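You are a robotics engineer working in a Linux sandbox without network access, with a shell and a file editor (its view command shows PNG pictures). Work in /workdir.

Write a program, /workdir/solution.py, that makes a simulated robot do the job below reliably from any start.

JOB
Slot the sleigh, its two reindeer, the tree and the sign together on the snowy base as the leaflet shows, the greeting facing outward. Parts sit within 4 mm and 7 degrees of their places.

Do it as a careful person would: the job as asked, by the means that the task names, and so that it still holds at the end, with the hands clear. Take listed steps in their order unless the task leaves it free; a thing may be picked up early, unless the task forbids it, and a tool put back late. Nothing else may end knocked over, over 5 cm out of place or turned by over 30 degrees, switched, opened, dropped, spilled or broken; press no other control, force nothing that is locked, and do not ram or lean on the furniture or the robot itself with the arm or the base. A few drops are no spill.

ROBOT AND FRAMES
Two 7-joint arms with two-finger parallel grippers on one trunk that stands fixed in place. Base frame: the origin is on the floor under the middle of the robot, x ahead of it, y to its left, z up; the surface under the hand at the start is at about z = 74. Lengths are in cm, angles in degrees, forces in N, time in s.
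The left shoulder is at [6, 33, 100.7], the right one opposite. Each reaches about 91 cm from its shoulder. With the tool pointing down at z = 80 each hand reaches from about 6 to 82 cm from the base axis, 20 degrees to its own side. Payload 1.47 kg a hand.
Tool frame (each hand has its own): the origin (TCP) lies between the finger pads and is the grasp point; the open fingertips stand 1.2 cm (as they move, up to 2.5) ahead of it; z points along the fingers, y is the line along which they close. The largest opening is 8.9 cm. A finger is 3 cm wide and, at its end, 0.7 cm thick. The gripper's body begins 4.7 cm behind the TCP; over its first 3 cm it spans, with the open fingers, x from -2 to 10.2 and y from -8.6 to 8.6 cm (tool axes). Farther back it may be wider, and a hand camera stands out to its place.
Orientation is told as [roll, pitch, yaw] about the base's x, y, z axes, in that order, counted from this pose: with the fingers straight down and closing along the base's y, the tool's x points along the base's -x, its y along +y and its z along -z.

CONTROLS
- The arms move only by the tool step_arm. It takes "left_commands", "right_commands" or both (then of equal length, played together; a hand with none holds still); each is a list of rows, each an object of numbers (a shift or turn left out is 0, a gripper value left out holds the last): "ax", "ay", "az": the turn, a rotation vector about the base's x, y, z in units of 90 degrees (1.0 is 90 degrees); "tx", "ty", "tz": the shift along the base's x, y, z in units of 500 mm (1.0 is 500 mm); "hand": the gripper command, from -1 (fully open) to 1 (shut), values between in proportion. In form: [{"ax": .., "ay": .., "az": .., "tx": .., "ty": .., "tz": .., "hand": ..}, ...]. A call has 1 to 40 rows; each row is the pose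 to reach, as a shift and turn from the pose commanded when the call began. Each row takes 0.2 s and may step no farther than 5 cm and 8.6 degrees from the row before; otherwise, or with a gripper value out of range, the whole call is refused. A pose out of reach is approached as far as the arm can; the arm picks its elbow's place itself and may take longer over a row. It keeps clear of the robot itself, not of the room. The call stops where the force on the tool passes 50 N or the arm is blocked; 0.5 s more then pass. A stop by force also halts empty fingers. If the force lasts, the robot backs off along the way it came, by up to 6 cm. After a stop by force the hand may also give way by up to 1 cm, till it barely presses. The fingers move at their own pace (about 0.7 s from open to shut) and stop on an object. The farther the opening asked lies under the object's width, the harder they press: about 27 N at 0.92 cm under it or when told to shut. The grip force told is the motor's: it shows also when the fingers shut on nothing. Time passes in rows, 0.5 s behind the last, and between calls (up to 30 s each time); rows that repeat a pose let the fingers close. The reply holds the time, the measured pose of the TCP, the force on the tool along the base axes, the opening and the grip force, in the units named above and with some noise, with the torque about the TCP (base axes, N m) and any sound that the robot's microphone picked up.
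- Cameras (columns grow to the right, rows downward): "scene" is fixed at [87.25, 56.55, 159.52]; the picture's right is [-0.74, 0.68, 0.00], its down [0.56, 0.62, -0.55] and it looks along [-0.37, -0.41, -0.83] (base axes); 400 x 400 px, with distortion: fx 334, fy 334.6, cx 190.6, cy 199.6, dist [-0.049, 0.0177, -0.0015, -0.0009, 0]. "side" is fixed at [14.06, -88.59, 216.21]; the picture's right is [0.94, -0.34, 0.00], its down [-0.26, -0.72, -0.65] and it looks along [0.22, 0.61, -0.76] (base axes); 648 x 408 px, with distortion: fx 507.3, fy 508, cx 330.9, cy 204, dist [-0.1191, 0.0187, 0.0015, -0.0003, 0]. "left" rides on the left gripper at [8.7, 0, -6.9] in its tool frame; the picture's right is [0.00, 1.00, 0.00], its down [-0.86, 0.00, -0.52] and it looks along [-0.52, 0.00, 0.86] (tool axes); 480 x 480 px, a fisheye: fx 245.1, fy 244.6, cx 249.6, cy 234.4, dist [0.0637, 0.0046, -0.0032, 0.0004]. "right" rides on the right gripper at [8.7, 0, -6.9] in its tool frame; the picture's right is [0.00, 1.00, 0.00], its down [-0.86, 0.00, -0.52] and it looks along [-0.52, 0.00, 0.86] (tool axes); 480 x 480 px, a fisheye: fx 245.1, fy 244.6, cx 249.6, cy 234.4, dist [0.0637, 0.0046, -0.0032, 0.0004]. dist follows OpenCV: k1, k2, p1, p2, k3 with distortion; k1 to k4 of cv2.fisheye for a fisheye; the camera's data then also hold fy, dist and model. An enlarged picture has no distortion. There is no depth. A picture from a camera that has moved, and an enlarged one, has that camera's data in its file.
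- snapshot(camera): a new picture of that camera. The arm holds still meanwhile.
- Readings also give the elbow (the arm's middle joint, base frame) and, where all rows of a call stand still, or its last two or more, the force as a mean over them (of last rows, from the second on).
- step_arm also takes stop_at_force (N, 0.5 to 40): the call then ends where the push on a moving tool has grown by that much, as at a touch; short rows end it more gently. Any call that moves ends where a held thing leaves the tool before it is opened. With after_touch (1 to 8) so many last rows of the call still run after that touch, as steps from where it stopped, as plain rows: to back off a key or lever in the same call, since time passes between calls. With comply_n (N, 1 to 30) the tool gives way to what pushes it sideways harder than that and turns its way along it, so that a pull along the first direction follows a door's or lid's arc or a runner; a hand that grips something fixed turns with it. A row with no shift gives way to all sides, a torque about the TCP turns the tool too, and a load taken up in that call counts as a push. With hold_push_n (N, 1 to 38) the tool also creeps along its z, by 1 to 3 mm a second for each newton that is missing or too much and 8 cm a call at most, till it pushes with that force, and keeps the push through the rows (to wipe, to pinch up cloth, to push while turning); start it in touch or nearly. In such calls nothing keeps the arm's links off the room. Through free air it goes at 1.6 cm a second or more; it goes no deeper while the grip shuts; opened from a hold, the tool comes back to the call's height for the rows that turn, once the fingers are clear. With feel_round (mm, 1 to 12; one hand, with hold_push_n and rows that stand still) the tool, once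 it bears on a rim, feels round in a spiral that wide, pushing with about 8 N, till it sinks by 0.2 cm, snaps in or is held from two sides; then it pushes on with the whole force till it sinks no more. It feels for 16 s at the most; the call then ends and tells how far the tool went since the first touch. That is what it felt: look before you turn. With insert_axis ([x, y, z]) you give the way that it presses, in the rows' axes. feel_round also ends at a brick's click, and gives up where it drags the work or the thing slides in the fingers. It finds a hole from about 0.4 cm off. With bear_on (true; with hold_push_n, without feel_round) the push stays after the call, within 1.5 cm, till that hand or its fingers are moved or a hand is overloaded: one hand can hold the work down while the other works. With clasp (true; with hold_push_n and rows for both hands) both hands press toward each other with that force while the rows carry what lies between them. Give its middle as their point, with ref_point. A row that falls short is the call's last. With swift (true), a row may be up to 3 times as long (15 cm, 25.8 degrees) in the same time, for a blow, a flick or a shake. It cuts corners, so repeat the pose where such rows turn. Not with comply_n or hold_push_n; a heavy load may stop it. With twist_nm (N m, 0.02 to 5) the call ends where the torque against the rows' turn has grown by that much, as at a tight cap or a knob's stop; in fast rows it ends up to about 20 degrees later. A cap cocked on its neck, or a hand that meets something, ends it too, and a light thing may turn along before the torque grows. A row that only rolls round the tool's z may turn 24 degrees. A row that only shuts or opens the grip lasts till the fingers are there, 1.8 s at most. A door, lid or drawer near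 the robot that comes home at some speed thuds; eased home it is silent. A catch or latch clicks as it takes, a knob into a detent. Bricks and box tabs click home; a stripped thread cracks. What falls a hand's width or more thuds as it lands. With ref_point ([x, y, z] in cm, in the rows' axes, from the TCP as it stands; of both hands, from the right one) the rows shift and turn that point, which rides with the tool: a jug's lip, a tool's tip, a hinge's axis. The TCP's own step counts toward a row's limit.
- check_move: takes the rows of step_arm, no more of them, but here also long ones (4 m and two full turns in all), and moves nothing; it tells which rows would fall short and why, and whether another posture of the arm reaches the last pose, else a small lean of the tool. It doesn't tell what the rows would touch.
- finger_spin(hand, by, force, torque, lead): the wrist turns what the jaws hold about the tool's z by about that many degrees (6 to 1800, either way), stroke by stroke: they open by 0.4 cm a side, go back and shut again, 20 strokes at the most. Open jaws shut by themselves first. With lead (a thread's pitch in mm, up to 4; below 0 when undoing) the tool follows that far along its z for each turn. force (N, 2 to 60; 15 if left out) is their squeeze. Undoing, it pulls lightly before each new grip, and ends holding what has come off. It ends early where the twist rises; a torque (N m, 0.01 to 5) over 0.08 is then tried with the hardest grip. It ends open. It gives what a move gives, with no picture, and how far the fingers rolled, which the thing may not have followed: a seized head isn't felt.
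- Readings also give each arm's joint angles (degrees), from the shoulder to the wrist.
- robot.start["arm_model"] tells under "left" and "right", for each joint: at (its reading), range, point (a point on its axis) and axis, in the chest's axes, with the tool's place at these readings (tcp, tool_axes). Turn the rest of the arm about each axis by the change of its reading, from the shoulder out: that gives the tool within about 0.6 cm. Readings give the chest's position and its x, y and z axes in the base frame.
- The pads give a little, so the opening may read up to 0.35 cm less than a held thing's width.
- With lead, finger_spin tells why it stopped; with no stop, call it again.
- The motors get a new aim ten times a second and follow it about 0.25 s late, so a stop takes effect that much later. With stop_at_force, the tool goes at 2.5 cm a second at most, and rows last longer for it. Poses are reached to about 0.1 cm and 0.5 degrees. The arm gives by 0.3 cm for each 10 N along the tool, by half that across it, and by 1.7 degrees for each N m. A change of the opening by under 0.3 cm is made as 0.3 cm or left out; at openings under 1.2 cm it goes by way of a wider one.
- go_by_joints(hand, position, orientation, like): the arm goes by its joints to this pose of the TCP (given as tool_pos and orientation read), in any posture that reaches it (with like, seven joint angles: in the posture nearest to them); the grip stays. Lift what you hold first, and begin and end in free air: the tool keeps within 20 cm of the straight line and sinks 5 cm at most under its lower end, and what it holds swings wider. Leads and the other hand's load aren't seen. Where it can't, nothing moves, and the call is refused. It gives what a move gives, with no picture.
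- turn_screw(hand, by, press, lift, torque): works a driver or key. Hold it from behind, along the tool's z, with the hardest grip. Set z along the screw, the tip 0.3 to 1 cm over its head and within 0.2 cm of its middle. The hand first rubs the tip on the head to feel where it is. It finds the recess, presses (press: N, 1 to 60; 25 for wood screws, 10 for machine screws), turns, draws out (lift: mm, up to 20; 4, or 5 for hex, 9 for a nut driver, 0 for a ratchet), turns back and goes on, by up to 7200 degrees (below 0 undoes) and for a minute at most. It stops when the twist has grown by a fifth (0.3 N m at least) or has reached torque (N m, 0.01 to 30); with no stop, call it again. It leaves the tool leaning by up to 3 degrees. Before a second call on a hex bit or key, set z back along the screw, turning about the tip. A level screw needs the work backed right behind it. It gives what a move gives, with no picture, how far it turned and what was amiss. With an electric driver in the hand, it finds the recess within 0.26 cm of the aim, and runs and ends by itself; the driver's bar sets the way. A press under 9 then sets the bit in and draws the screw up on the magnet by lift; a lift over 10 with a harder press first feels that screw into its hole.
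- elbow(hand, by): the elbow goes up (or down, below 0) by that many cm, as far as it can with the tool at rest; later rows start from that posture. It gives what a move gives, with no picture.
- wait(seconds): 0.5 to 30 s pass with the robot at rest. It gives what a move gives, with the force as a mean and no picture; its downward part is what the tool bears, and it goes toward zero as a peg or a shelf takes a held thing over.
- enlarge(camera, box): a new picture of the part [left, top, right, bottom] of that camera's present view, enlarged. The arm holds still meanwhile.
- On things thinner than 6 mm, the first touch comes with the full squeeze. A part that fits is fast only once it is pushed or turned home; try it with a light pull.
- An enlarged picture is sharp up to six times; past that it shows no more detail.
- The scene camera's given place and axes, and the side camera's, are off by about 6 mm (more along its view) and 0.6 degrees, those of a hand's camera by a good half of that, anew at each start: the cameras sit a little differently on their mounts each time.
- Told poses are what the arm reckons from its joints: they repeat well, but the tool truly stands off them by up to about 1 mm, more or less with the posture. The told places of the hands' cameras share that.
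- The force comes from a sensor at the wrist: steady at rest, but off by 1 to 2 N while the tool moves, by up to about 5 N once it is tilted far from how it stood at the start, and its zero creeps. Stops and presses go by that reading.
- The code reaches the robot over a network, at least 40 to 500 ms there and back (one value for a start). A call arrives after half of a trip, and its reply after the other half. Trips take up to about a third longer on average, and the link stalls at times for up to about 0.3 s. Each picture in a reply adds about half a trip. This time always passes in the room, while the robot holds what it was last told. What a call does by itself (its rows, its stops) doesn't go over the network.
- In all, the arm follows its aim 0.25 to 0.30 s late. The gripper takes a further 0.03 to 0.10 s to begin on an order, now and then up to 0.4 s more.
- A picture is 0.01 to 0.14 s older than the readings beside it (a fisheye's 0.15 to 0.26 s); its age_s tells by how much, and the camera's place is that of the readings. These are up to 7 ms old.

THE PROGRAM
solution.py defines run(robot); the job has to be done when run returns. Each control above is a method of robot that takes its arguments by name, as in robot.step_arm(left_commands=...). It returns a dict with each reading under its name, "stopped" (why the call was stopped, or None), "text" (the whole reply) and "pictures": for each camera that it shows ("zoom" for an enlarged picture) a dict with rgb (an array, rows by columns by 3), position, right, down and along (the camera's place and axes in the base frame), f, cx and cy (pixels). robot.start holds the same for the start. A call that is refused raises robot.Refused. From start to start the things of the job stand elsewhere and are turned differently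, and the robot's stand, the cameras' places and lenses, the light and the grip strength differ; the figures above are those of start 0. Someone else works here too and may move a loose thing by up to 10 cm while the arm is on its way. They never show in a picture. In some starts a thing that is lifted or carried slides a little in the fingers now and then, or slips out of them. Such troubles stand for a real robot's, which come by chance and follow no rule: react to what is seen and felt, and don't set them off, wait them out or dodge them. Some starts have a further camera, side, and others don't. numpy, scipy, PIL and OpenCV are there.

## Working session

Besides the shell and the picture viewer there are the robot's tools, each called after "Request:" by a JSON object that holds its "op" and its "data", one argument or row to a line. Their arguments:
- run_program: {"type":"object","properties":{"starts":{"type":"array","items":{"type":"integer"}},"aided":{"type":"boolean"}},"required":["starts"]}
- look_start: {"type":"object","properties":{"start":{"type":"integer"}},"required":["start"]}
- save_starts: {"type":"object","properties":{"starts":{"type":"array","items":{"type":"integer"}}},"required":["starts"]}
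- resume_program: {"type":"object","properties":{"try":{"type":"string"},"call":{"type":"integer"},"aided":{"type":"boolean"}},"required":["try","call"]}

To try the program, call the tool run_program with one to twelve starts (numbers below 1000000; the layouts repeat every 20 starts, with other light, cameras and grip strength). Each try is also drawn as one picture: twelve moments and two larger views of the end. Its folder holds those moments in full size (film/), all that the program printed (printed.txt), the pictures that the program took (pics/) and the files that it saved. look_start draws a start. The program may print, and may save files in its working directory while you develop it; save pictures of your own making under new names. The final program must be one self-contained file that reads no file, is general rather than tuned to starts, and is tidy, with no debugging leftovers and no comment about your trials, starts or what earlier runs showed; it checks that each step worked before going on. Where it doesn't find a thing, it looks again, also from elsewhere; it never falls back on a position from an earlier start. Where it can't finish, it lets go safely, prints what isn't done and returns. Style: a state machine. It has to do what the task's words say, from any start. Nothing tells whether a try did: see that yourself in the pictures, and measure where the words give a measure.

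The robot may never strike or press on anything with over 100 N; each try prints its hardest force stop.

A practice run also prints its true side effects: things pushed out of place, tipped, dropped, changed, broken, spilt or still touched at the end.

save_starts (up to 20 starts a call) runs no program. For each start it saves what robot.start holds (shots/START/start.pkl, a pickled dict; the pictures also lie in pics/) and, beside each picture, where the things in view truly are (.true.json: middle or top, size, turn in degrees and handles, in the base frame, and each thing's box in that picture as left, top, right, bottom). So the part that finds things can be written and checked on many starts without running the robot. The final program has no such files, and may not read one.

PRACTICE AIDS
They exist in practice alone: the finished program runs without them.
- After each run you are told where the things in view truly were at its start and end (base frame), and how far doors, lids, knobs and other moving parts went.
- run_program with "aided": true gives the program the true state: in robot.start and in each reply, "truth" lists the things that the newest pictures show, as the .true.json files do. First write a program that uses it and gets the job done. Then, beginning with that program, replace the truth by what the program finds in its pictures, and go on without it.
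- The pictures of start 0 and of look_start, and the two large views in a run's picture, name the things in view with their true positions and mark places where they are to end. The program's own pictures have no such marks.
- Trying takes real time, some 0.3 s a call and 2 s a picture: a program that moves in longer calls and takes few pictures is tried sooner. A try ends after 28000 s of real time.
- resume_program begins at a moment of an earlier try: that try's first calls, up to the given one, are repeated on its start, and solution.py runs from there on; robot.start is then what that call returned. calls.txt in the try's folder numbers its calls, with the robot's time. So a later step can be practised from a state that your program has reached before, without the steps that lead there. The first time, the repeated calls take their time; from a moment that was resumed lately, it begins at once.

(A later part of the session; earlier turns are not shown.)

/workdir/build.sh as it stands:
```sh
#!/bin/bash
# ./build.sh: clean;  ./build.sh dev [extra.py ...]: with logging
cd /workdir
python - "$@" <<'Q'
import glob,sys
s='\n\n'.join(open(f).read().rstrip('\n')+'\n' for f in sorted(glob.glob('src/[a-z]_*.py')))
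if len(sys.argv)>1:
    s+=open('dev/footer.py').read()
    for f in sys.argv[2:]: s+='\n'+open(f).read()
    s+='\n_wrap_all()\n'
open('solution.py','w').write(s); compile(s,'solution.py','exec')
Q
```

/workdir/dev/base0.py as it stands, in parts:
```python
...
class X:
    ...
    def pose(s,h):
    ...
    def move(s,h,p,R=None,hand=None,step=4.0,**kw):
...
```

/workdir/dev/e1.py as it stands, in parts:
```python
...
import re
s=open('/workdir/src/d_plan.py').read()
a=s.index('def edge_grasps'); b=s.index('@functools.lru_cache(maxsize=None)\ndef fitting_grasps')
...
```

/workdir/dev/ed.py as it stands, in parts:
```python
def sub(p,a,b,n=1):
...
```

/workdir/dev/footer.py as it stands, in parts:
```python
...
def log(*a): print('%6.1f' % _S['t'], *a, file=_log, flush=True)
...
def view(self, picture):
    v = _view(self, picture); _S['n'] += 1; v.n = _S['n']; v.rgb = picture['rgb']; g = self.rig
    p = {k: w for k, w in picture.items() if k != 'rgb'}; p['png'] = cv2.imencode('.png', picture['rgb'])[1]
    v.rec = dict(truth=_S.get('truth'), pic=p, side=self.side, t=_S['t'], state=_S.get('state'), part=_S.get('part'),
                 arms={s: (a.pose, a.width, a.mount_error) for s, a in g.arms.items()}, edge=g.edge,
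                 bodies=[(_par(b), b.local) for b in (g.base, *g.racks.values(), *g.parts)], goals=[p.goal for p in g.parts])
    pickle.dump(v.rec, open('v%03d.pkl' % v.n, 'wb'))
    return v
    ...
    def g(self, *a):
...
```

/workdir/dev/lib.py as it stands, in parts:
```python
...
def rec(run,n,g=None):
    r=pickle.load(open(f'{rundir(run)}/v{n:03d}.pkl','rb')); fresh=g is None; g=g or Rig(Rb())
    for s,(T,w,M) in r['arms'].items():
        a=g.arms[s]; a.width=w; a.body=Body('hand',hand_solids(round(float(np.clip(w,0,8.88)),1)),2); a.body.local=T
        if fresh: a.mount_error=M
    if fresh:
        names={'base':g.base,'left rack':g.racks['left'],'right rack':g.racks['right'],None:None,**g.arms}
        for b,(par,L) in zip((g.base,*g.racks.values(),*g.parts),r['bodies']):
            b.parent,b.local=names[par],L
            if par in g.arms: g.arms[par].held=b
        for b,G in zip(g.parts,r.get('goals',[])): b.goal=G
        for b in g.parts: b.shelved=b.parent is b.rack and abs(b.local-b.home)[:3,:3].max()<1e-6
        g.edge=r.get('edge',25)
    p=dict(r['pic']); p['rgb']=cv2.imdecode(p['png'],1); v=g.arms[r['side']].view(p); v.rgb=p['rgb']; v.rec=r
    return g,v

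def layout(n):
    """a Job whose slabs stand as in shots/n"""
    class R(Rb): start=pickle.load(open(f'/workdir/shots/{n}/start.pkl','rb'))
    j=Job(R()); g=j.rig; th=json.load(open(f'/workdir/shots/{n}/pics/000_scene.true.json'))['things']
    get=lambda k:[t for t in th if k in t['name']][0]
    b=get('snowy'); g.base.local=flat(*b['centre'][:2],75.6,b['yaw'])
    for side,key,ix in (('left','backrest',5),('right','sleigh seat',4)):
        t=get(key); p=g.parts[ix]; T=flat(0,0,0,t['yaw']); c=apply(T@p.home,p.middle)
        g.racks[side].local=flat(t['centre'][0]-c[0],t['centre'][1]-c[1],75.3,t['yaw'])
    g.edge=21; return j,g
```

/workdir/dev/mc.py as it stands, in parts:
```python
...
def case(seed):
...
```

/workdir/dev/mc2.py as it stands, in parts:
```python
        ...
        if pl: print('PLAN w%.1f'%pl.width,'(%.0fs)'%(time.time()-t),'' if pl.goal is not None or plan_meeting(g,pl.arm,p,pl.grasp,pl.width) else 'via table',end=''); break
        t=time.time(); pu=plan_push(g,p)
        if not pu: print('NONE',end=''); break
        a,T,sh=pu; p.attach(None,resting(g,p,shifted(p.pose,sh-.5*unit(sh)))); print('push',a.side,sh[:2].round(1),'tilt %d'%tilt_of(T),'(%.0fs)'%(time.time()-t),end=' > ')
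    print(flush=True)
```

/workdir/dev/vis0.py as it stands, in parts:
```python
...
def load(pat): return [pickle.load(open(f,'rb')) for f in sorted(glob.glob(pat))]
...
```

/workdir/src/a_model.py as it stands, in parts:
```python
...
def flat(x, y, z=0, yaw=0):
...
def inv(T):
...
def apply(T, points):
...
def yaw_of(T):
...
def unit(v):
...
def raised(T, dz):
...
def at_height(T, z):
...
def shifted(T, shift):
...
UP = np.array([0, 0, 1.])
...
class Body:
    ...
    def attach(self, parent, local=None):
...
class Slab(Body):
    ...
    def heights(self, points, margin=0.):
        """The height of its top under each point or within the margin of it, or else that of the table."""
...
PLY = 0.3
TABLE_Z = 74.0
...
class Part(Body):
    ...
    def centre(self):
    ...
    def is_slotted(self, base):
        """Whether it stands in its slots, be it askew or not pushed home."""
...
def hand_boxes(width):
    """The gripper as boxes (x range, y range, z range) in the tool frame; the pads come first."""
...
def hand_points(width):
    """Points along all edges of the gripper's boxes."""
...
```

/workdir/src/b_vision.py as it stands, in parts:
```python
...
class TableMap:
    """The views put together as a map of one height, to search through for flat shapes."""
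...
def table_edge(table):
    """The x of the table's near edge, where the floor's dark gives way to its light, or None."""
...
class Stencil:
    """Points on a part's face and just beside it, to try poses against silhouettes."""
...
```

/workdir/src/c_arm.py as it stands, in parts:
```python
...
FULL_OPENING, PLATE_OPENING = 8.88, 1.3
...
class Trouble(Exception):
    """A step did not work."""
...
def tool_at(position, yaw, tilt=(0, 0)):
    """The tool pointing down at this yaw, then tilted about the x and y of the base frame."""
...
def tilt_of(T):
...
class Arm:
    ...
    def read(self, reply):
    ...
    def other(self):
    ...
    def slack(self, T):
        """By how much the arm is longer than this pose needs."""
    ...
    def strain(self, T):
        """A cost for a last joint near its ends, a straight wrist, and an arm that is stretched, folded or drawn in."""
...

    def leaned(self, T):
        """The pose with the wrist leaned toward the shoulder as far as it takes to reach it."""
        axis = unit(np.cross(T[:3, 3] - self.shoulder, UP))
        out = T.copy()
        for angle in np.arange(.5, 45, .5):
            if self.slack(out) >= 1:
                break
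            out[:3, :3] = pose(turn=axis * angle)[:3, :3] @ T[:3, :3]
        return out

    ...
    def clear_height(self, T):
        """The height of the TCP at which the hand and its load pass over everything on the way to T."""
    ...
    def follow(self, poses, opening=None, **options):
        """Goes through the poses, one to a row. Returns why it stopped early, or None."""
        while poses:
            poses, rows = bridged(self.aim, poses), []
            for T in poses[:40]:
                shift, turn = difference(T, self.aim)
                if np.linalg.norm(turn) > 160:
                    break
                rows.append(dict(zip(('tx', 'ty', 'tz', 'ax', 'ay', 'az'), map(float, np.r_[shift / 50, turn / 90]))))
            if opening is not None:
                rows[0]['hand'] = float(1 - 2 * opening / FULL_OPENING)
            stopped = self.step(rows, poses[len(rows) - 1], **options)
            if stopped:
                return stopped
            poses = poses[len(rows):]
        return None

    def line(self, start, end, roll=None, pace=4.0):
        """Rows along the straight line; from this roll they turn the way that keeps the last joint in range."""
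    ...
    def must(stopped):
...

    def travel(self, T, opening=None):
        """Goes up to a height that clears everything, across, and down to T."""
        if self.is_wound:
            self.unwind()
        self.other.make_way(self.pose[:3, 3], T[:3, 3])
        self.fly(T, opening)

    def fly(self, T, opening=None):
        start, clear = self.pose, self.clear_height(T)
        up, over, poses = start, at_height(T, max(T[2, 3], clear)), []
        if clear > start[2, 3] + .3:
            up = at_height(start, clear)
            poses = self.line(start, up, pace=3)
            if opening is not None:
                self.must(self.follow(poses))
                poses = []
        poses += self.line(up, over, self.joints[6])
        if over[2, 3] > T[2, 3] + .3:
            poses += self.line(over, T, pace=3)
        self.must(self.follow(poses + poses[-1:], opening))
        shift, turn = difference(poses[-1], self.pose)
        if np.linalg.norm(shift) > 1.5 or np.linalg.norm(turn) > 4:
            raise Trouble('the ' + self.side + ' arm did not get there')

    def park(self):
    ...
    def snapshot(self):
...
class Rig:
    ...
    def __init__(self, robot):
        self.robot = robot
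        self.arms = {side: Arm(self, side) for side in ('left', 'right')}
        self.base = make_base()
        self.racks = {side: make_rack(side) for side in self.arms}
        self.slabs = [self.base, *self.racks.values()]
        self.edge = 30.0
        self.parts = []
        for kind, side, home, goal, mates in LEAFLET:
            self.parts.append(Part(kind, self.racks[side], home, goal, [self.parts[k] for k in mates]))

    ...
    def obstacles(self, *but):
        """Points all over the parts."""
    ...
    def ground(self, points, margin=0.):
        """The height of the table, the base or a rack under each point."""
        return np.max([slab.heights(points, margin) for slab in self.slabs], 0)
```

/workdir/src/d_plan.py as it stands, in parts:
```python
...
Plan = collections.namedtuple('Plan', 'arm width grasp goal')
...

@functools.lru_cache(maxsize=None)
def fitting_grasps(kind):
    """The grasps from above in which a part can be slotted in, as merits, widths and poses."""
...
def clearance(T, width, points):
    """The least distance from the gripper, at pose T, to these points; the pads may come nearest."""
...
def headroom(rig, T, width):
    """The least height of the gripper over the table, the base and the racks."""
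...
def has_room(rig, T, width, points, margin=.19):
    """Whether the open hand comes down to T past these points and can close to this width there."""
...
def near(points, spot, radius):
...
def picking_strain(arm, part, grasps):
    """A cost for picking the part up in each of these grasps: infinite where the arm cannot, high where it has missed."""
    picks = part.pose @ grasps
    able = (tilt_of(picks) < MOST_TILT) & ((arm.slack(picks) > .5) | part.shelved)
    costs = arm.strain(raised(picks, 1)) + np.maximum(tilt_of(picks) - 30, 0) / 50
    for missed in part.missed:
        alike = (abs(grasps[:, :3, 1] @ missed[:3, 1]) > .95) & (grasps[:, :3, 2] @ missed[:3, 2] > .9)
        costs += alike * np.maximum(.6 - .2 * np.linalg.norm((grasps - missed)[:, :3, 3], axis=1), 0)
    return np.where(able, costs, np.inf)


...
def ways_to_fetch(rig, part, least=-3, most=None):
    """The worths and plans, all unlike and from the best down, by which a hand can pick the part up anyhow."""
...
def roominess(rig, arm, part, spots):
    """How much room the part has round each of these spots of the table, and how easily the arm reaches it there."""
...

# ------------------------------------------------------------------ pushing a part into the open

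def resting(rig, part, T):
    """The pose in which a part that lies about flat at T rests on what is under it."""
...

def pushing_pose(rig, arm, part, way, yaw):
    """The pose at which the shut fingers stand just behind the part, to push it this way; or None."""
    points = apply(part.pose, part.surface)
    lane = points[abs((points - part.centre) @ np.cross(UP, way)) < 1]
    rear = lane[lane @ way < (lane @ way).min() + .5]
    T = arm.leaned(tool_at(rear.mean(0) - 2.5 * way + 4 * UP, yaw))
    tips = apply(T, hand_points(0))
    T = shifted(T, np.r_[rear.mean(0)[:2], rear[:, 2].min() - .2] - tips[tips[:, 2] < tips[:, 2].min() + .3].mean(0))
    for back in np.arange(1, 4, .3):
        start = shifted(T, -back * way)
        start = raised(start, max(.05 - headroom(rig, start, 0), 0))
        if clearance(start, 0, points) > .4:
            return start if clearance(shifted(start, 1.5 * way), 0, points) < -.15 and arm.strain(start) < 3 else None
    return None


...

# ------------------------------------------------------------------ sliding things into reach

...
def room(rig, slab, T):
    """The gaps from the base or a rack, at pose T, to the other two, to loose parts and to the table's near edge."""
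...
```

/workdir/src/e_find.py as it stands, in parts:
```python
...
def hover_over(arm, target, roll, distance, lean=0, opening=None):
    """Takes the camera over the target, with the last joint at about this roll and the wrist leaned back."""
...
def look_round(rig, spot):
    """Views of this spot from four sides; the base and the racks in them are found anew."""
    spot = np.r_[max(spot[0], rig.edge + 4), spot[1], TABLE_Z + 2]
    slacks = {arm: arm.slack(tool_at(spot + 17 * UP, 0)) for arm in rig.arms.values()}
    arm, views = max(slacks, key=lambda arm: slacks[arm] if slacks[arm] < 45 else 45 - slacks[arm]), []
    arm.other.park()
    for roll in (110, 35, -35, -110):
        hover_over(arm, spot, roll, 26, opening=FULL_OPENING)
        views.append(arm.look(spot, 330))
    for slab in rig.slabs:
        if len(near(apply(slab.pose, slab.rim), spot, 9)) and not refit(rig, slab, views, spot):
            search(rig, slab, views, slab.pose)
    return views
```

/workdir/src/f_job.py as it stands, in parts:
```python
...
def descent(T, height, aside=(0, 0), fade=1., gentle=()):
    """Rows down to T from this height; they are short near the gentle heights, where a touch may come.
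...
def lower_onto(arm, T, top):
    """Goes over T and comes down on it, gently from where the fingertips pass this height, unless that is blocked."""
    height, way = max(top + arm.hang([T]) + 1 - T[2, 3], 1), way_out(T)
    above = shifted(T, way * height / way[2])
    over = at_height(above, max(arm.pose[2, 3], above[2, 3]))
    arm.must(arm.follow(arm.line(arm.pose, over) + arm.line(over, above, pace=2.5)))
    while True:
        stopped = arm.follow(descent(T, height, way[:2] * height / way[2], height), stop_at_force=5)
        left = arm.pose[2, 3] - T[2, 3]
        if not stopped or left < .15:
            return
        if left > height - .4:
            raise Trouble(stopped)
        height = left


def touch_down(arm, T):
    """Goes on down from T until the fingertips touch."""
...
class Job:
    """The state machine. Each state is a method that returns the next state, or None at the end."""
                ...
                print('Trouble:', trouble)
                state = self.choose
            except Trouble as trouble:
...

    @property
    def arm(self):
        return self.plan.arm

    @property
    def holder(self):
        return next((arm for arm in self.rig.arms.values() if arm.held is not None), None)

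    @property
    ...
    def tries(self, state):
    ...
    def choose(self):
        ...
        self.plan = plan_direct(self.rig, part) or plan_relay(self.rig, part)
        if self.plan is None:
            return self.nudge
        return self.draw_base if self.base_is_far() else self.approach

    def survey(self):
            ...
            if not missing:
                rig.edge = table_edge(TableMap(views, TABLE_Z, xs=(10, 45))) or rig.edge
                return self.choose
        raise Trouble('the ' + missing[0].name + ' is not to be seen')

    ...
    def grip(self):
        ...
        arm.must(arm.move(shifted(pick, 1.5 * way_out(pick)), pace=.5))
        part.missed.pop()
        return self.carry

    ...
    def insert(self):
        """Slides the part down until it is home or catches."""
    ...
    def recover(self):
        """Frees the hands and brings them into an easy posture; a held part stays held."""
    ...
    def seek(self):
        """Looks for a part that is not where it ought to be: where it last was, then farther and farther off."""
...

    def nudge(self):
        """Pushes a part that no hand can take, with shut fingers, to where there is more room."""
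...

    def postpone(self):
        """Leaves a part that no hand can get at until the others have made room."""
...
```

```bash
cd /workdir; export PYTHONDONTWRITEBYTECODE=1; cat > dev/mkstate.py <<'E'
import sys,pickle,base64
run,call=sys.argv[1],int(sys.argv[2]); S=pickle.load(open(f'/workdir/runs/{run}/states.pkl','rb'))
name=sys.argv[3] if len(sys.argv)>3 else 'choose'
open('/workdir/dev/h_state.py','w').write('''import base64
_STATE = pickle.loads(base64.b64decode(%r)); _S['cap'] = 3000; _S['calls'] = %d
def resumed(robot):
    robot.start.setdefault('pictures', {})
    for s in ('left', 'right'):
        if s not in robot.start['pictures']: robot.start['pictures'][s] = robot.snapshot(camera=s)['pictures'][s]
    if 'left_tool_pos' not in robot.start: robot.start.update({k: v for k, v in robot.wait(seconds=.5).items() if k != 'pictures'})
    j = Job(robot); g = j.rig; d = _STATE; _S['job'] = j; j.uncalibrated = []
    names = {'base': g.base, 'left rack': g.racks['left'], 'right rack': g.racks['right'], None: None, **g.arms}
    for b, (par, L) in zip(g.slabs + g.parts, d['bodies']):
        b.parent, b.local = names[par], L
        if par in g.arms: g.arms[par].held = b
    for s, x in zip(g.slabs, d['drawn']): s.drawn = x
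    g.edge = d['edge']; g.far = d.get('far', 73)
    for p, (goal, shelved, last) in zip(g.parts, d['parts']):
        p.goal, p.shelved, p.last_pose = goal, shelved, last
        if p.parent is g.base and abs(p.local - goal).max() < 1e-9: p.local = goal
    for s, (m, w, aim) in d['mounts'].items(): g.arms[s].mount_error, g.arms[s].held_width, g.arms[s].aim = m, w, aim
    P = lambda k: None if k is None else g.parts[k]; pl = lambda p: p and Plan(g.arms[p[0]], *p[1:])
    j.todo, j.part, j.sighted, j.plan, j.meeting = [P(k) for k in d['todo']], P(d['part']), P(d['sighted']), pl(d['plan']), pl(d['meeting'])
    return j
def go_on(j, state):
    j.stretch = state; Job.run(j)
''' % (base64.b64encode(pickle.dumps(S[call,name])), call))
E
cat > dev/h_x.py <<'E'
def tow(j, way, length, mode, force, spin=0):
    rig, part = j.rig, j.part; arm = rig.arms['right']; c = part.centre
    top = apply(part.pose, part.surface); heading = np.degrees(np.arctan2(way[1], way[0]))
    T = arm.leaned(tool_at(c + 5 * UP, heading + 180 + spin)); tips = apply(T, hand_points(0))
    spot = top[np.linalg.norm(top - top.mean(0), axis=1).argmin()]
    T = shifted(T, np.r_[spot[:2], top[:, 2].max()] - tips[tips[:, 2] < tips[:, 2].min() + .1].mean(0))
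    arm.travel(at_height(T, arm.clear_height(T)), 0)
    arm.follow(arm.line(arm.pose, raised(T, 1.5), pace=2.5), stop_at_force=8); arm.follow(descent(T, 1.5), stop_at_force=4); touch_down(arm, T)
    T = at_height(T, arm.pose[2, 3]); log('TOUCH', arm.pose[:3, 3], tilt_of(T))
    if mode == 'hold':
        arm.follow([T, T] + arm.line(T, shifted(T, length * way), pace=.5), hold_push_n=force)
    else:
        T = raised(T, -.03 * force); arm.follow([T, T] + [shifted(T, d * way) for d in np.arange(.5, length + .1, .5)], stop_at_force=15)
    arm.move(raised(arm.pose, 2)); j.seek()
    log('RESULT', mode, force, 'asked', length * way, 'moved', part.centre - c)
def run(robot):
    j = resumed(robot); X, Y = np.eye(3)[:2]
    for way, length, mode, force, spin in ((-X, 3, 'pos', 4, 0), (X, 2, 'hold', 4, 180), (-X, 3, 'hold', 4, 0), (Y, 3, 'pos', 8, -90), (-Y, 3, 'pos', 3, 0)):
        try: tow(j, way, length, mode, force, spin)
        except Exception: log('CRASH', traceback.format_exc()); j.recover(); j.seek()
E
python dev/mkstate.py 022_start41 448 && ./build.sh dev dev/h_state.py dev/h_x.py; sed -n 446,450p runs/022_start41/calls.txt
```

```text
446 1024.4 s enlarge
447 1028.5 s step_arm
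448 1028.8 s enlarge
449 1039.6 s step_arm
450 1042.5 s step_arm
```

Request:
{"op": "resume_program", "data": {
  "try": "022_start41",
  "call": 448,
  "aided": true
}}

```text
start 41: the program ran to its end; ended at 1262 s after 81 calls; force stops 0; side effects: none; picture: runs/023_start41/film.png
truly, at the start (base frame, cm): snowy base middle [51.8, -11.7, 74.8], turned 22.0 degrees; sleigh wall middle [56.8, 23.1, 80.5], turned -73.0 degrees; seat bearer middle [38.5, 22.8, 76.5], turned -73.0 degrees; sleigh wall middle [61.0, 24.4, 80.5], turned -73.0 degrees; seat bearer middle [41.4, 13.2, 76.5], turned -73.0 degrees; sleigh backrest middle [46.9, 25.4, 78.1], turned -73.0 degrees; sleigh dashboard middle [49.8, 15.8, 77.3], turned -73.0 degrees; sleigh seat middle [55.5, -40.9, 76.3], turned -89.0 degrees; short tree half middle [51.1, 26.7, 79.6], turned -73.0 degrees; tall tree half middle [54.1, 17.2, 80.3], turned -73.0 degrees; tree star middle [46.2, 12.8, 77.2], turned -73.0 degrees; greeting sign middle [43.0, 23.1, 76.8], turned -73.0 degrees; reindeer body middle [71.4, -37.0, 77.9], turned -89.0 degrees; reindeer leg piece middle [62.5, -33.8, 78.2], turned -89.0 degrees; reindeer leg piece middle [62.6, -40.8, 78.2], turned -89.0 degrees; antler piece middle [67.0, -37.7, 77.6], turned -89.0 degrees
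truly, at the end (base frame, cm): snowy base middle [51.8, -11.7, 74.8], turned 22.0 degrees; sleigh wall middle [49.0, -10.1, 79.9], turned 22.0 degrees; seat bearer middle [47.7, -13.3, 78.9], turned -68.0 degrees; sleigh wall middle [50.9, -14.7, 79.9], turned 22.0 degrees; seat bearer middle [51.4, -11.8, 78.9], turned -68.0 degrees; sleigh backrest middle [44.9, -14.4, 82.1], turned -68.0 degrees; sleigh dashboard middle [54.0, -10.8, 80.6], turned -68.0 degrees; sleigh seat middle [49.5, -12.6, 79.8], turned 22.0 degrees; short tree half middle [51.1, 26.7, 79.6], turned -73.0 degrees; tall tree half middle [54.0, 17.2, 80.3], turned -73.0 degrees; tree star middle [46.2, 12.8, 77.2], turned -73.0 degrees; greeting sign middle [43.0, 23.1, 76.8], turned -73.0 degrees; reindeer body middle [65.2, -9.5, 81.1], turned 22.0 degrees; reindeer leg piece middle [62.8, -10.5, 77.6], turned -68.0 degrees; reindeer leg piece middle [65.8, -9.3, 77.6], turned -68.0 degrees; antler piece middle [67.4, -8.6, 84.3], turned -68.0 degrees
```

```bash
cd /workdir; grep -B7 -A0 "RESULT\|CRASH" runs/023_start41/log.txt | grep -c . ; grep "RESULT\|TOUCH\|CRASH\|found\|stop_at_force\|Error" runs/023_start41/log.txt | sed -e "s/j \[[^]]*\]//" | cut -c1-200
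```

```text
44
1039.7    right 7 {'stop_at_force': 8} [ 80.18 -32.46  78.39] tilt 6  r-179 w 0.0 F [-0.9  0.1  0.5]  
1042.0    right 8 {'stop_at_force': 4} [ 80.17 -32.5   76.93] tilt 6  r-179 w 0.0 F [-0.2  0.4  0.6]  
1044.0    right 12 {'stop_at_force': 2.5} [ 80.16 -32.49  76.89] tilt 6  r-179 w 0.0 F [-0.7  0.3  1.1]  ['stopped in row 6 (right hand): FORCE; the commanded pose now lies on t']
1044.0 TOUCH [ 80.16 -32.49  76.89] 5.9999999999999645
1046.4    right 8 {'stop_at_force': 15} [ 77.32 -32.4   76.87] tilt 6  r-179 w 0.0 F [2.6 0.9 1.4]  
1074.6    found [ 79.69 -32.31  74.15] slope 0 up [ 0.65  0.76 -0.  ] on None
1074.6 RESULT pos 4 asked [-3. -0. -0.] moved [-0.09  0.13 -0.  ]
1088.7    right 7 {'stop_at_force': 8} [ 80.04 -32.39  78.36] tilt 6  r-179 w 0.0 F [-1.   0.4  0.3]  
1091.2    right 8 {'stop_at_force': 4} [ 80.11 -32.37  76.88] tilt 5  r-179 w 0.0 F [-0.6  0.   0.1]  
1093.1    right 12 {'stop_at_force': 2.5} [ 80.12 -32.37  76.86] tilt 5  r-179 w 0.0 F [-0.7  0.2  0.6]  ['stopped in row 6 (right hand): FORCE; the commanded pose now lies on t']
1093.1 TOUCH [ 80.12 -32.37  76.86] 5.9999999999999645
1124.2    found [ 81.6  -32.29  74.15] slope 0 up [ 0.65  0.76 -0.  ] on None
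1124.2 RESULT hold 4 asked [2. 0. 0.] moved [1.91 0.02 0.  ]
1138.1    right 7 {'stop_at_force': 8} [ 82.18 -32.4   78.49] tilt 12  r-179 w 0.0 F [-0.7  0.2  0.4]  
1140.5    right 8 {'stop_at_force': 4} [ 82.18 -32.36  77.01] tilt 10  r-179 w 0.0 F [-0.7  0.2  0.4]  
1141.9    right 12 {'stop_at_force': 2.5} [ 82.17 -32.36  76.96] tilt 10  r-179 w 0.0 F [-0.7  0.4  0.3]  ['stopped in row 3 (right hand): FORCE; the commanded pose now lies on t']
1141.9 TOUCH [ 82.17 -32.36  76.96] 10.499999999999991
1173.6    found [ 78.85 -32.32  74.15] slope 0 up [ 0.66  0.75 -0.  ] on None
1173.6 RESULT hold 4 asked [-3. -0. -0.] moved [-2.75 -0.03  0.  ]
1189.0    right 7 {'stop_at_force': 8} [ 79.37 -32.39  78.44] tilt 5  r0 w 0.0 F [-0.5  0.1  0.2]  
1191.4    right 8 {'stop_at_force': 4} [ 79.36 -32.41  76.88] tilt 4  r0 w 0.0 F [-0.9  0.1  0.4]  
1193.1    right 12 {'stop_at_force': 2.5} [ 79.36 -32.41  76.81] tilt 4  r0 w 0.0 F [-1.   0.6  0.6]  ['stopped in row 4 (right hand): FORCE; the commanded pose now lies on t']
1193.1 TOUCH [ 79.36 -32.41  76.81] 3.99999999999995
1195.9    right 8 {'stop_at_force': 15} [ 79.35 -29.28  76.81] tilt 4  r2 w 0.0 F [-0.5 -0.6  4.3]  
1217.5    found [ 78.81 -29.63  74.15] slope 0 up [0.67 0.74 0.  ] on None
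1217.5 RESULT pos 8 asked [0. 3. 0.] moved [-0.04  2.69 -0.  ]
1236.7    right 7 {'stop_at_force': 8} [ 78.52 -29.69  78.33] tilt 3  r92 w 0.0 F [-0.7  0.6  0.1]  
1239.1    right 8 {'stop_at_force': 4} [ 78.55 -29.63  76.82] tilt 3  r92 w 0.0 F [-0.7  0.2  0.1]  
1240.4    right 12 {'stop_at_force': 2.5} [ 78.48 -29.71  76.74] tilt 3  r92 w 0.0 F [-0.7  0.5  0.9]  ['stopped in row 3 (right hand): FORCE; the commanded pose now lies on t']
1240.4 TOUCH [ 78.48 -29.71  76.74] 3.99999999999995
1242.8    right 8 {'stop_at_force': 15} [ 78.56 -32.7   76.75] tilt 3  r90 w 0.0 F [-0.5  1.3  2.2]  
1261.2    found [ 78.84 -31.9   74.15] slope 0 up [ 0.66  0.75 -0.  ] on None
1261.2 RESULT pos 3 asked [-0. -3. -0.] moved [ 0.03 -2.27  0.  ]
```

```bash
cd /workdir/dev; export PYTHONDONTWRITEBYTECODE=1; cat ed.py; cat mc.py; cat > /tmp/e.py <<'E'
import sys; sys.path.insert(0,'/workdir/dev')
from ed import sub
sub('a', '''@functools.lru_cache(maxsize=None)
def hand_solids(width):''', '''HOUSING = np.array([corner for box in hand_boxes(0)[-3:] for corner in itertools.product(*box)])


@functools.lru_cache(maxsize=None)
def hand_solids(width):''')
sub('c', '''    def leaned(self, T):
        """The pose with the wrist leaned toward the shoulder as far as it takes to reach it."""
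        axis = unit(np.cross(T[:3, 3] - self.shoulder, UP))
        out = T.copy()
        for angle in np.arange(.5, 45, .5):
            if self.slack(out) >= 1:''', '''    def leaned(self, T, slack=1.):
        """The pose with the wrist leaned toward the shoulder as far as it takes to reach it with this slack."""
        axis = unit(np.cross(T[:3, 3] - self.shoulder, UP))
        out = T.copy()
        for angle in np.arange(.5, 45, .5):
            if self.slack(out) >= slack:''')
sub('c', '''            if opening is not None:
                self.must(self.follow(poses))
                poses = []
''', '''            if opening is not None:
                self.must(self.go(poses))
                poses = []
''')
sub('c', '''        self.must(self.follow(poses + poses[-1:], opening))
        shift,''', '''        self.must(self.go(poses + poses[-1:], opening))
        shift,''')
sub('c', '''    def travel(self, T, opening=None):''', '''    def go(self, poses, opening=None):
        """Follows the poses, slowly and feeling its way if they may come near a leaflet."""
        wary = self.rig.overhang(np.array(poses)).max() > 0
        return self.follow(poses, opening, **({'stop_at_force': 10} if wary else {}))

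    def travel(self, T, opening=None):''')
sub('c', '''        self.edge = 30.0
''', '''        self.edge, self.far = 30.0, 75.0
''')
sub('c', '''        return np.max([slab.heights(points, margin) for slab in self.slabs], 0)
''', '''        return np.max([slab.heights(points, margin) for slab in self.slabs], 0)

    def overhang(self, T, free=0):
        """How far the hand, at these poses, reaches into the space behind the work, where leaflets lean back.

        That space begins at the base's far end, or farther off where the table is known to be free.
        """
        x, _, z = np.moveaxis(T[..., :3, :3] @ HOUSING.T + T[..., :3, 3:], -2, 0)
        return np.maximum((x - .53 * (z - TABLE_Z)).max(-1) - max(self.far, free), 0)
''')
sub('d', '''    costs = arm.strain(raised(picks, 1)) + np.maximum(tilt_of(picks) - 30, 0) / 50
''', '''    costs = (arm.strain(raised(picks, 1)) + np.maximum(tilt_of(picks) - 30, 0) / 50
             + arm.rig.overhang(picks, part.far_end) / 2)
''')
sub('a', '''    @property
    def lighting(self):
        """How bright''', '''    @property
    def far_end(self):
        return apply(self.pose, self.rim)[:, 0].max()

    @property
    def lighting(self):
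        """How bright''')
src=open('/workdir/src/d_plan.py').read()
a=src.index('def pushing_pose'); b=src.index('# ------------------------------------------------------------------ sliding things into reach')
new='''def towing_poses(rig, part):
    """The costs, arms and poses, from the best down, at which the shut fingertips bear on the part alone."""
    points, others = apply(part.pose, part.surface), near(rig.obstacles(part), part.centre, 24)
    face = apply(part.pose, Stencil(part).face)
    spread, axes = np.linalg.eigh(np.cov(face.T))
    options = []
    for offset, arm, yaw, lean in itertools.product((0, -1.2, 1.2), rig.arms.values(), range(0, 360, 15), (0, 15)):
        spot = face[np.linalg.norm(face - face.mean(0) - offset * spread[2] ** .5 * axes[:, 2], axis=1).argmin()]
        T = arm.leaned(tool_at(spot + 4 * UP, yaw, lean * unit(np.cross(spot - arm.shoulder, UP))[:2]), 2)
        tips = apply(T, hand_points(0))
        T = shifted(T, spot - tips[tips[:, 2] < tips[:, 2].min() + .1].mean(0))
        options.append((arm.strain(T) + tilt_of(T) / 15 + abs(offset) / 2 + rig.overhang(T, part.far_end), arm, T))
    for cost, arm, T in sorted(options, key=lambda option: option[0]):
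        while clearance(T, 0, points) < -.01:
            T = raised(T, .1)
        if cost < 5 and tilt_of(T) < 35 and has_room(rig, T, 0, others, .3) and headroom(rig, T, 0) > .1:
            yield cost, arm, T


def free_run(rig, part, T, way):
    """How far the shut fingers, from T, can tow the part this way before either meets something."""
    others, points = near(rig.obstacles(part), part.centre, 40), apply(part.pose, part.surface[::2])
    tree = cKDTree(np.vstack([others, [0, 0, 0]]))
    gap, slope = min(tree.query(points)[0].min() - .05, .3), np.linalg.norm(part.pose[:2, :3] @ part.normal)
    step = max((rig.ground(points) - points[:, 2]).max(), 0) + .15 + min(slope, .45)
    for run in np.arange(.5, 14, .5):
        hand, moved = shifted(T, run * way), points + run * way
        if (clearance(hand, 0, others) < .3 or headroom(rig, hand, 0) < .1 or moved[:, 0].max() > max(rig.far, part.far_end)
                or tree.query(moved)[0].min() < gap or (rig.ground(moved) - moved[:, 2]).max() > step):
            break
    return run - .5


def prospects(rig, part, T):
    """How well the part could be picked up if it came to rest about at T."""
    parent, local = part.parent, part.local
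    part.attach(None, resting(rig, part, T))
    worths = [worth + 1.5 for worth, _ in itertools.islice(ways_to_fetch(rig, part, -1.5, 120), 3)]
    room_there = max(roominess(rig, arm, part, part.centre[None])[0] for arm in rig.arms.values())
    part.attach(parent, local)
    return sum(worths) + room_there / 3


def plan_tow(rig, part):
    """The arm, its starting pose and its shift, by which the part is best towed to where it can be taken; or None."""
    holds, options = [], []
    for hold in towing_poses(rig, part):
        if all(abs(hold[2] - other[2])[:3].max() > .6 for other in holds):
            holds.append(hold)
        if len(holds) == 4:
            break
    ys = [rack.pose[1, 3] for rack in rig.racks.values()]
    for heading in range(0, 360, 15) if holds else ():
        way = flat(0, 0, 0, heading + yaw_of(part.rack.pose))[:3, 0]
        run, cost, arm, T = max(((free_run(rig, part, hold[2], way), *hold) for hold in holds),
                                key=lambda tow: tow[0] - 2 * tow[1])
        for length in {min(run, length) for length in (3, 6, 9, 13) if run > 1.5}:
            x, y, _ = part.centre + length * way
            if x > rig.edge + 7 and (min(ys) < y < max(ys) or abs(y) < abs(part.centre[1]) + 1):
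                worth = prospects(rig, part, shifted(part.pose, length * way)) - length / 10 - cost / 2
                options.append((worth, arm, T, length * way))
    return max(options, key=lambda option: option[0])[1:] if options else None


'''
open('/workdir/src/d_plan.py','w').write((src[:a]+new+src[b:]).replace('pushing a part into the open','towing a part into the open'))
sub('e', '''    spot = np.r_[max(spot[0], rig.edge + 4), spot[1], TABLE_Z + 2]
    slacks = {arm: arm.slack(tool_at(spot + 17 * UP, 0)) for arm in rig.arms.values()}''', '''    spot = np.r_[spot[:2], TABLE_Z + 2]
    stand = np.r_[np.clip(spot[0], rig.edge + 4, rig.far - 2), spot[1:]]
    slacks = {arm: arm.slack(tool_at(stand + 17 * UP, 0)) for arm in rig.arms.values()}''')
sub('e', '''hover_over(arm, spot, roll, 26, opening=FULL_OPENING)''','''hover_over(arm, stand, roll, 26, opening=FULL_OPENING)''')
sub('f', '''    arm.must(arm.follow(arm.line(arm.pose, over) + arm.line(over, above, pace=2.5)))
    while True:
        stopped = arm.follow(descent(T, height, way[:2] * height / way[2], height), stop_at_force=5)
        left = arm.pose[2, 3] - T[2, 3]
        if not stopped or left < .15:
            return
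        if left > height - .4:
            raise Trouble(stopped)
''', '''    arm.must(arm.go(arm.line(arm.pose, over) + arm.line(over, above, pace=2.5)))
    while True:
        poses = descent(T, height, way[:2] * height / way[2], height)
        stopped = arm.follow([arm.leaned(P, min(arm.slack(T) - .1, 1)) for P in poses], stop_at_force=5)
        left = arm.pose[2, 3] - T[2, 3]
        if left < (.15 if stopped else .4):
            return
        if left > height - .4:
            raise Trouble(stopped or 'the ' + arm.side + ' arm fell short')
''')
sub('f', '''                rig.edge = table_edge(TableMap(views, TABLE_Z, xs=(10, 45))) or rig.edge
''', '''                rig.edge = table_edge(TableMap(views, TABLE_Z, xs=(10, 45))) or rig.edge
                rig.far = rig.base.far_end
''')
sub('f', '''        if self.plan is None:
            return self.nudge
''', '''        if self.plan is None or len(part.missed) > 2 + 2 * self.tries(self.tow):
            return self.tow
''')
sub('f', '''        part.missed.pop()
''', '''        if self.plan.width == PLY:
            part.missed.pop()
''')
src=open('/workdir/src/f_job.py').read()
a=src.index('    def nudge(self)'); b=src.index('    def postpone(self)')
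new='''    def tow(self):
        """Draws a part that no hand can take, under the shut fingertips, to where there is more room."""
        rig, part, self.sighted = self.rig, self.part, None
        loose = not part.shelved and not part.is_slotted(rig.base)
        plan = plan_tow(rig, part) if loose and self.tries(self.tow) % 4 else None
        if plan is None:
            return self.postpone
        arm, T, shift = plan
        arm.other.park()
        arm.travel(at_height(T, arm.clear_height(T)), 0)
        lower_onto(arm, T, near(rig.obstacles(), T[:3, 3], 12)[:, 2].max())
        touch_down(arm, T)
        T = at_height(T, arm.pose[2, 3] - .25)
        arm.follow([T, T] + arm.line(T, shifted(T, shift), pace=.5), stop_at_force=15)
        part.attach(None, shifted(part.pose, (arm.pose - T)[:3, 3]))
        arm.must(arm.move(raised(arm.pose, 1.5), pace=1))
        return self.choose

'''
open('/workdir/src/f_job.py','w').write(src[:a]+new+src[b:])
E
python /tmp/e.py; sed -i "s/edge=g.edge,$/edge=g.edge, far=g.far,/" footer.py; grep -c "far=g.far" footer.py; sed -i "s/g.edge=r.get('edge',25)/g.edge=r.get('edge',25); g.far=r.get('far',73)/; s/g.edge=21; return/g.edge=21; g.far=g.base.far_end; return/" lib.py
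```

```text
def sub(p,a,b,n=1):
    p='/workdir/'+({'a':'src/a_model.py','b':'src/b_vision.py','c':'src/c_arm.py','d':'src/d_plan.py','e':'src/e_find.py','f':'src/f_job.py'}.get(p,p))
    s=open(p).read(); assert s.count(a)>=1,(p,a); assert n==0 or s.count(a)==n,(p,a,s.count(a)); open(p,'w').write(s.replace(a,b))
from lib import *
import sys
def case(seed):
    rng=np.random.default_rng(seed)
    while True:
        n=int(rng.integers(20)); k=int(rng.integers(19)); j,g=layout(n)
        if k>0:
            j.part=g.parts[1]; j.todo=g.parts[1:]; j.plan=Plan(g.arms['left'],PLY,None,j.part.goal)
            if overreach(g.base.pose,j.places())>1: g.base.local=base_target(g,j.places())
        for q in g.parts[:k]: q.attach(g.base,q.goal); q.shelved=False
        p=g.parts[k]; a,b=p.centre,apply(g.base.pose@p.goal,p.middle); p.lose()
        for t in range(30):
            c=a+(b-a)*rng.uniform(0,1.1)+np.r_[rng.normal(size=2)*5,0]
            T=flat(c[0],c[1],0,rng.uniform(0,360))@pose(turn=(180*rng.integers(2),0,0))@inv(p.plate.frame)@pose(-p.middle)
            pts=apply(T,p.surface); under=pts[pts[:,2]<0]; cen=under[:,:2].mean(0)
            rows=np.c_[under[:,:2]-cen,np.ones(len(under))]; pl=linprog([0,0,1],-rows,-g.ground(under),bounds=(None,None)).x
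            if pl is None or np.hypot(*pl[:2])>.7: continue
            turn=unit(np.cross(UP,np.r_[-pl[:2],1]))*np.degrees(np.arctan(np.hypot(*pl[:2])))
            p.local=pose(np.r_[cen,pl[2]],turn)@pose(-under.mean(0))@T
            o=near(g.obstacles(p),p.centre,12); pts=apply(p.pose,p.surface)[::3]
            if len(o) and np.linalg.norm(o[:,None]-pts,axis=2).min()<.3: continue
            if p.name=='seat' and p.local[2,2]<0: p.local=p.local@OVER
            b_=[s for s in g.slabs if s.heights(p.centre[None])[0]>TABLE_Z]; p.attach(b_[0] if b_ else None)
            j.part=p; j.todo=g.parts[k:]
            if j.rack_excess()>.5: p.parent.local=flat(-j.rack_excess()-.5,0)@p.parent.local
            return j,g,p,n,np.degrees(np.arctan(np.hypot(*pl[:2])))
if __name__=='__main__':
  for seed in (eval(sys.argv[1])):
    j,g,p,n,slope=case(seed); t=time.time(); pl=plan_direct(g,p) or plan_relay(g,p)
    sl=max(a.slack(tool_at(p.centre+2*UP,0)) for a in g.arms.values())
    print(seed,'L%d'%n,p.name,p.centre.round(1),'slope %d'%slope,p.parent and p.parent.name,'slack %.0f'%sl,'->',pl and '%s w%.1f tilt %d %s'%(pl.arm.side,pl.width,tilt_of(p.pose@pl.grasp),'direct' if pl.goal is not None else ''),'%.0fs'%(time.time()-t),flush=True)
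2
```

```bash
cd /workdir/dev; export PYTHONDONTWRITEBYTECODE=1 OMP_NUM_THREADS=1 OPENBLAS_NUM_THREADS=1; sed -i "s/plan_push(g,p)/plan_tow(g,p)/; s/sh-.5\*unit(sh)/sh/; s/print('push'/print('tow'/" mc2.py; (timeout 560 python mc2.py 'range(0,120)' > /tmp/m1.txt 2>&1 &) ; timeout 560 python mc2.py 'range(120,240)' > /tmp/m2.txt 2>&1; sleep 5; cat /tmp/m1.txt /tmp/m2.txt | wc -l; grep -h "tow\|NONE\|Error\|via" /tmp/m1.txt /tmp/m2.txt | cut -c1-230
```

```text
229
0 body [ 71.1 -15.1  75.3] slope 24 None: tow right [2.8 1.2] tilt 0 (8s) > PLAN w7.1 (1s) 
7 body [35.9 -1.6 75.7] slope 0 base: PLAN w3.2 (3s) via table
9 tall tree [56.7 19.3 74.6] slope 11 None: tow left [-0.3 -6. ] tilt 0 (18s) > PLAN w6.3 (1s) 
31 star [56.3 33.6 74.8] slope 22 None: tow left [-11.9  -5.3] tilt 0 (13s) > PLAN w3.8 (3s) 
32 bearer [50.4  8.5 74.2] slope 0 None: PLAN w2.3 (14s) via table
37 antlers [ 57.  -14.9  74.8] slope 19 None: tow left [-9.  -0.5] tilt 0 (24s) > PLAN w5.1 (0s) 
50 antlers [ 72.7 -13.8  75.2] slope 23 None: tow right [-0.3 -6. ] tilt 0 (4s) > PLAN w5.1 (0s) 
66 star [54.6 21.7 75.8] slope 0 base: NONE
77 antlers [ 83.3 -23.1  74.2] slope 0 None: tow right [-12.6   3.1] tilt 20 (6s) > PLAN w5.1 (0s) 
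89 leg [70.  -5.4 75.1] slope 23 None: tow right [ 2.3 -5.5] tilt 0 (12s) > PLAN w3.0 (0s) 
90 leg [43.1 15.9 75.8] slope 0 base: PLAN w3.1 (8s) via table
109 leg [ 68.1 -27.4  75.9] slope 15 right rack: PLAN w6.1 (2s) via table
118 star [ 31.8 -16.4  74.2] slope 0 None: PLAN w3.6 (5s) via table
129 leg [ 61.7 -15.5  75. ] slope 27 None: tow right [-0.2  6. ] tilt 0 (26s) > PLAN w5.7 (2s) 
131 body [61.7 -4.6 74.2] slope 0 None: PLAN w3.2 (4s) via table
132 bearer [37.3  0.4 75.8] slope 0 base: PLAN w1.9 (6s) via table
137 tall tree [50.4 28.5 74.9] slope 19 None: tow left [-4.2 -7.9] tilt 0 (19s) > PLAN w6.3 (1s) 
153 star [65.5 28.4 74.9] slope 23 None: tow left [-9.   0.3] tilt 0 (15s) > PLAN w3.8 (4s) 
174 star [29.6 -4.  75.8] slope 0 base: NONE
182 bearer [57.3 16.  74.2] slope 0 None: PLAN w2.3 (10s) via table
201 sign [46.6  5.8 75.1] slope 34 None: tow left [-8.8  1.7] tilt 0 (44s) > tow left [-2.7  1.3] tilt 0 (30s) > PLAN w2.9 (3s) 
206 tall tree [70.  32.4 75.9] slope 21 left rack: PLAN w2.4 (1s) via table
210 antlers [63.4  5.2 75.3] slope 27 None: tow left [-0.3 -3. ] tilt 0 (6s) > tow left [-0.3 -3. ] tilt 0 (7s) > tow left [-0.9 -9. ] tilt 0 (11s) > PLAN w5.1 (0s) 
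220 tall tree [58.  18.1 75.2] slope 27 None: tow left [2.9 0.9] tilt 0 (32s) > PLAN w6.3 (1s) 
223 tall tree [66.6 24.9 74.7] slope 15 None: tow left [-2.9  0.9] tilt 0 (18s) > PLAN w6.3 (2s) 
```

```bash
cd /workdir/dev; export PYTHONDONTWRITEBYTECODE=1 OMP_NUM_THREADS=1 OPENBLAS_NUM_THREADS=1; grep -n "def tow\|def plan_tow\|def overhang" ../src/*.py; cat > /tmp/t.py <<'E'
import sys; sys.path.insert(0,'/workdir/dev')
from mc import *
for seed in (66,174):
    j,g,p,n,slope=case(seed); print(seed,p.name,'in base frame',apply(inv(g.base.pose),p.centre), 'holds',len(list(towing_poses(g,p))))
E
python /tmp/t.py
```

```text
../src/c_arm.py:345:    def overhang(self, T, free=0):
../src/d_plan.py:273:def towing_poses(rig, part):
../src/d_plan.py:316:def plan_tow(rig, part):
../src/f_job.py:484:    def tow(self):
66 star in base frame [-12.231   0.025   0.15 ] holds 0
174 star in base frame [-16.937   3.447   0.15 ] holds 0
```

```bash
cd /workdir/dev; export PYTHONDONTWRITEBYTECODE=1 OMP_NUM_THREADS=1 OPENBLAS_NUM_THREADS=1; cat > /tmp/e.py <<'E'
import sys; sys.path.insert(0,'/workdir/dev')
src=open('/workdir/src/d_plan.py').read()
a=src.index('    face = apply(part.pose, Stencil(part).face)'); b=src.index('    for cost, arm, T in sorted(options')
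new='''    face, options = apply(part.pose, Stencil(part).face), []
    sides = [flat(0, 0, 0, heading)[:3, 0] for heading in range(0, 360, 60)]
    off_middle = np.linalg.norm(face - face.mean(0), axis=1)
    spots = {off_middle.argmin()} | {(face @ side - .4 * off_middle).argmax() for side in sides}
    for arm, yaw, lean in itertools.product(rig.arms.values(), range(0, 360, 20), [0 * UP] + sides):
        T = arm.leaned(tool_at(part.centre + 4 * UP, yaw + yaw_of(part.rack.pose), 18 * lean[:2]), 2)
        tips = apply(T, hand_points(0))
        for k in spots:
            hold = shifted(T, face[k] - tips[tips[:, 2] < tips[:, 2].min() + .1].mean(0))
            cost = arm.strain(hold) + tilt_of(hold) / 15 + off_middle[k] / 5 + rig.overhang(hold, part.far_end)
            options.append((cost, arm, hold))
'''
src=src[:a]+new+src[b:]
src=src.replace('''        while clearance(T, 0, points) < -.01:
            T = raised(T, .1)
        if cost < 5 and tilt_of(T) < 35 and has_room(rig, T, 0, others, .3) and headroom(rig, T, 0) > .1:''','''        if cost > 5:
            return
        while clearance(T, 0, points) < -.01:
            T = raised(T, .1)
        if has_room(rig, T, 0, others, .3) and headroom(rig, T, 0) > .1:''')
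open('/workdir/src/d_plan.py','w').write(src)
E
python /tmp/e.py; (timeout 560 python mc2.py '[66,174,0,9,31,37,50,77]+list(range(240,340))' > /tmp/m1.txt 2>&1 &) ; timeout 560 python mc2.py '[89,129,137,153,201,210,220]+list(range(340,440))' > /tmp/m2.txt 2>&1; sleep 5; cat /tmp/m1.txt /tmp/m2.txt | wc -l; grep -h "tow\|NONE\|Error" /tmp/m1.txt /tmp/m2.txt | cut -c1-230
```

```text
210
66 star [54.6 21.7 75.8] slope 0 base: NONE
174 star [29.6 -4.  75.8] slope 0 base: tow right [ 2.  12.8] tilt 0 (9s) > PLAN w3.6 (9s) via table
0 body [ 71.1 -15.1  75.3] slope 24 None: tow right [2.8 1.2] tilt 0 (8s) > PLAN w7.1 (1s) 
9 tall tree [56.7 19.3 74.6] slope 11 None: tow left [-0.3 -6. ] tilt 0 (20s) > PLAN w6.3 (1s) 
31 star [56.3 33.6 74.8] slope 22 None: tow left [-11.9  -5.3] tilt 0 (13s) > PLAN w3.8 (2s) 
37 antlers [ 57.  -14.9  74.8] slope 19 None: tow left [-9.  -0.5] tilt 0 (23s) > PLAN w5.1 (0s) 
50 antlers [ 72.7 -13.8  75.2] slope 23 None: tow right [-0.3 -6. ] tilt 0 (5s) > PLAN w5.1 (1s) 
77 antlers [ 83.3 -23.1  74.2] slope 0 None: tow right [-12.6   3.1] tilt 18 (6s) > PLAN w5.1 (0s) 
257 antlers [ 71.2 -12.   75.7] slope 0 base: tow right [-4.9 -7.5] tilt 17 (13s) > PLAN w5.1 (0s) 
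284 body [ 60.2 -20.2  75.2] slope 19 None: tow right [7.7 4.6] tilt 0 (3s) > PLAN w2.4 (0s) 
288 antlers [ 49.9 -15.7  75. ] slope 22 None: tow left [-1.5 -2.6] tilt 0 (20s) > PLAN w5.1 (0s) 
292 antlers [ 69.7 -11.1  75.3] slope 25 None: tow right [-0.5 -3. ] tilt 0 (3s) > PLAN w5.1 (0s) 
321 body [ 75.1 -23.   75.2] slope 16 None: tow right [-5.1 12. ] tilt 0 (2s) > PLAN w2.4 (0s) 
89 leg [70.  -5.4 75.1] slope 23 None: tow right [ 2.3 -5.5] tilt 0 (12s) > PLAN w3.0 (0s) 
129 leg [ 61.7 -15.5  75. ] slope 27 None: tow right [-0.2  6. ] tilt 0 (24s) > PLAN w5.7 (2s) 
137 tall tree [50.4 28.5 74.9] slope 19 None: tow left [-4.2 -7.9] tilt 0 (20s) > PLAN w6.3 (1s) 
153 star [65.5 28.4 74.9] slope 23 None: tow left [-9.   0.3] tilt 0 (15s) > PLAN w3.8 (4s) 
201 sign [46.6  5.8 75.1] slope 34 None: tow left [-8.8  1.7] tilt 0 (41s) > tow left [-2.7  1.3] tilt 0 (28s) > PLAN w2.9 (2s) 
210 antlers [63.4  5.2 75.3] slope 27 None: tow left [-0.3 -3. ] tilt 0 (5s) > tow left [-0.3 -3. ] tilt 0 (8s) > tow left [-0.9 -9. ] tilt 0 (11s) > PLAN w5.1 (0s) 
220 tall tree [58.  18.1 75.2] slope 27 None: tow left [2.9 0.9] tilt 0 (33s) > PLAN w6.3 (1s) 
343 antlers [61.2 -2.6 75.7] slope 0 base: tow left [ 5.2 -2.9] tilt 10 (17s) > PLAN w5.1 (0s) 
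353 antlers [ 82.3 -20.3  74.2] slope 0 None: tow right [-10.3   2.2] tilt 17 (6s) > PLAN w5.1 (3s) 
358 body [ 70.1 -26.1  75.3] slope 19 None: tow right [-0.2  9. ] tilt 0 (6s) > PLAN w2.4 (0s) 
365 antlers [67.6 -2.1 75.8] slope 0 base: tow left [-6.7 11.1] tilt 17 (10s) > PLAN w5.1 (0s) 
```

```bash
cd /workdir; export PYTHONDONTWRITEBYTECODE=1; for d in runs/0*; do [ -f $d/log.txt ] && echo -n "$(basename $d):$(grep -c 'fit search' $d/log.txt) "; done; echo; cat >> dev/h_drop.py <<'E'
_choose = Job.choose
def _hchoose(self):
    if 'flip' not in _H and 'rng' in _H:
        _H['flip'] = _H['rng'].random() < .6; s = self.rig.parts[18]; log('FLIP', _H['flip'])
        if _H['flip']: s.local = s.home = s.home @ flat(0, 0, 0, 180)
    nxt = _choose(self); p = self.part
    if nxt == self.approach and not p.shelved and not self.tries(self.tow) and abs(p.pose[2, :3] @ p.normal) > .75 and _H['rng'].random() < .5:
        log('FORCED tow'); return self.tow
    return nxt
Job.choose = _hchoose
E
./build.sh dev dev/h_drop.py; cp -r src old/src_v4a
```

```text
009_start0:0 009_start1:0 010_start0:0 010_start1:0 010_start10:0 010_start5:0 011_start0:0 011_start14:0 011_start6:0 012_start10:0 012_start20:0 012_start22:0 012_start23:0 012_start24:0 012_start26:0 012_start27:0 012_start28:0 012_start29:0 012_start31:0 012_start32:0 012_start34:0 014_start27:0 015_start26:0 016_start0:20 016_start27:20 017_start10:20 017_start20:20 017_start32:28 017_start34:1848 018_start1:20 018_start23:20 018_start5:20 018_start6:20 019_start3:20 019_start8:20 020_start34:24 020_start35:20 020_start36:20 020_start37:20 021_start38:48 021_start39:60 022_start41:20 022_start42:20 022_start44:20 022_start47:20 023_start41:0 
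```

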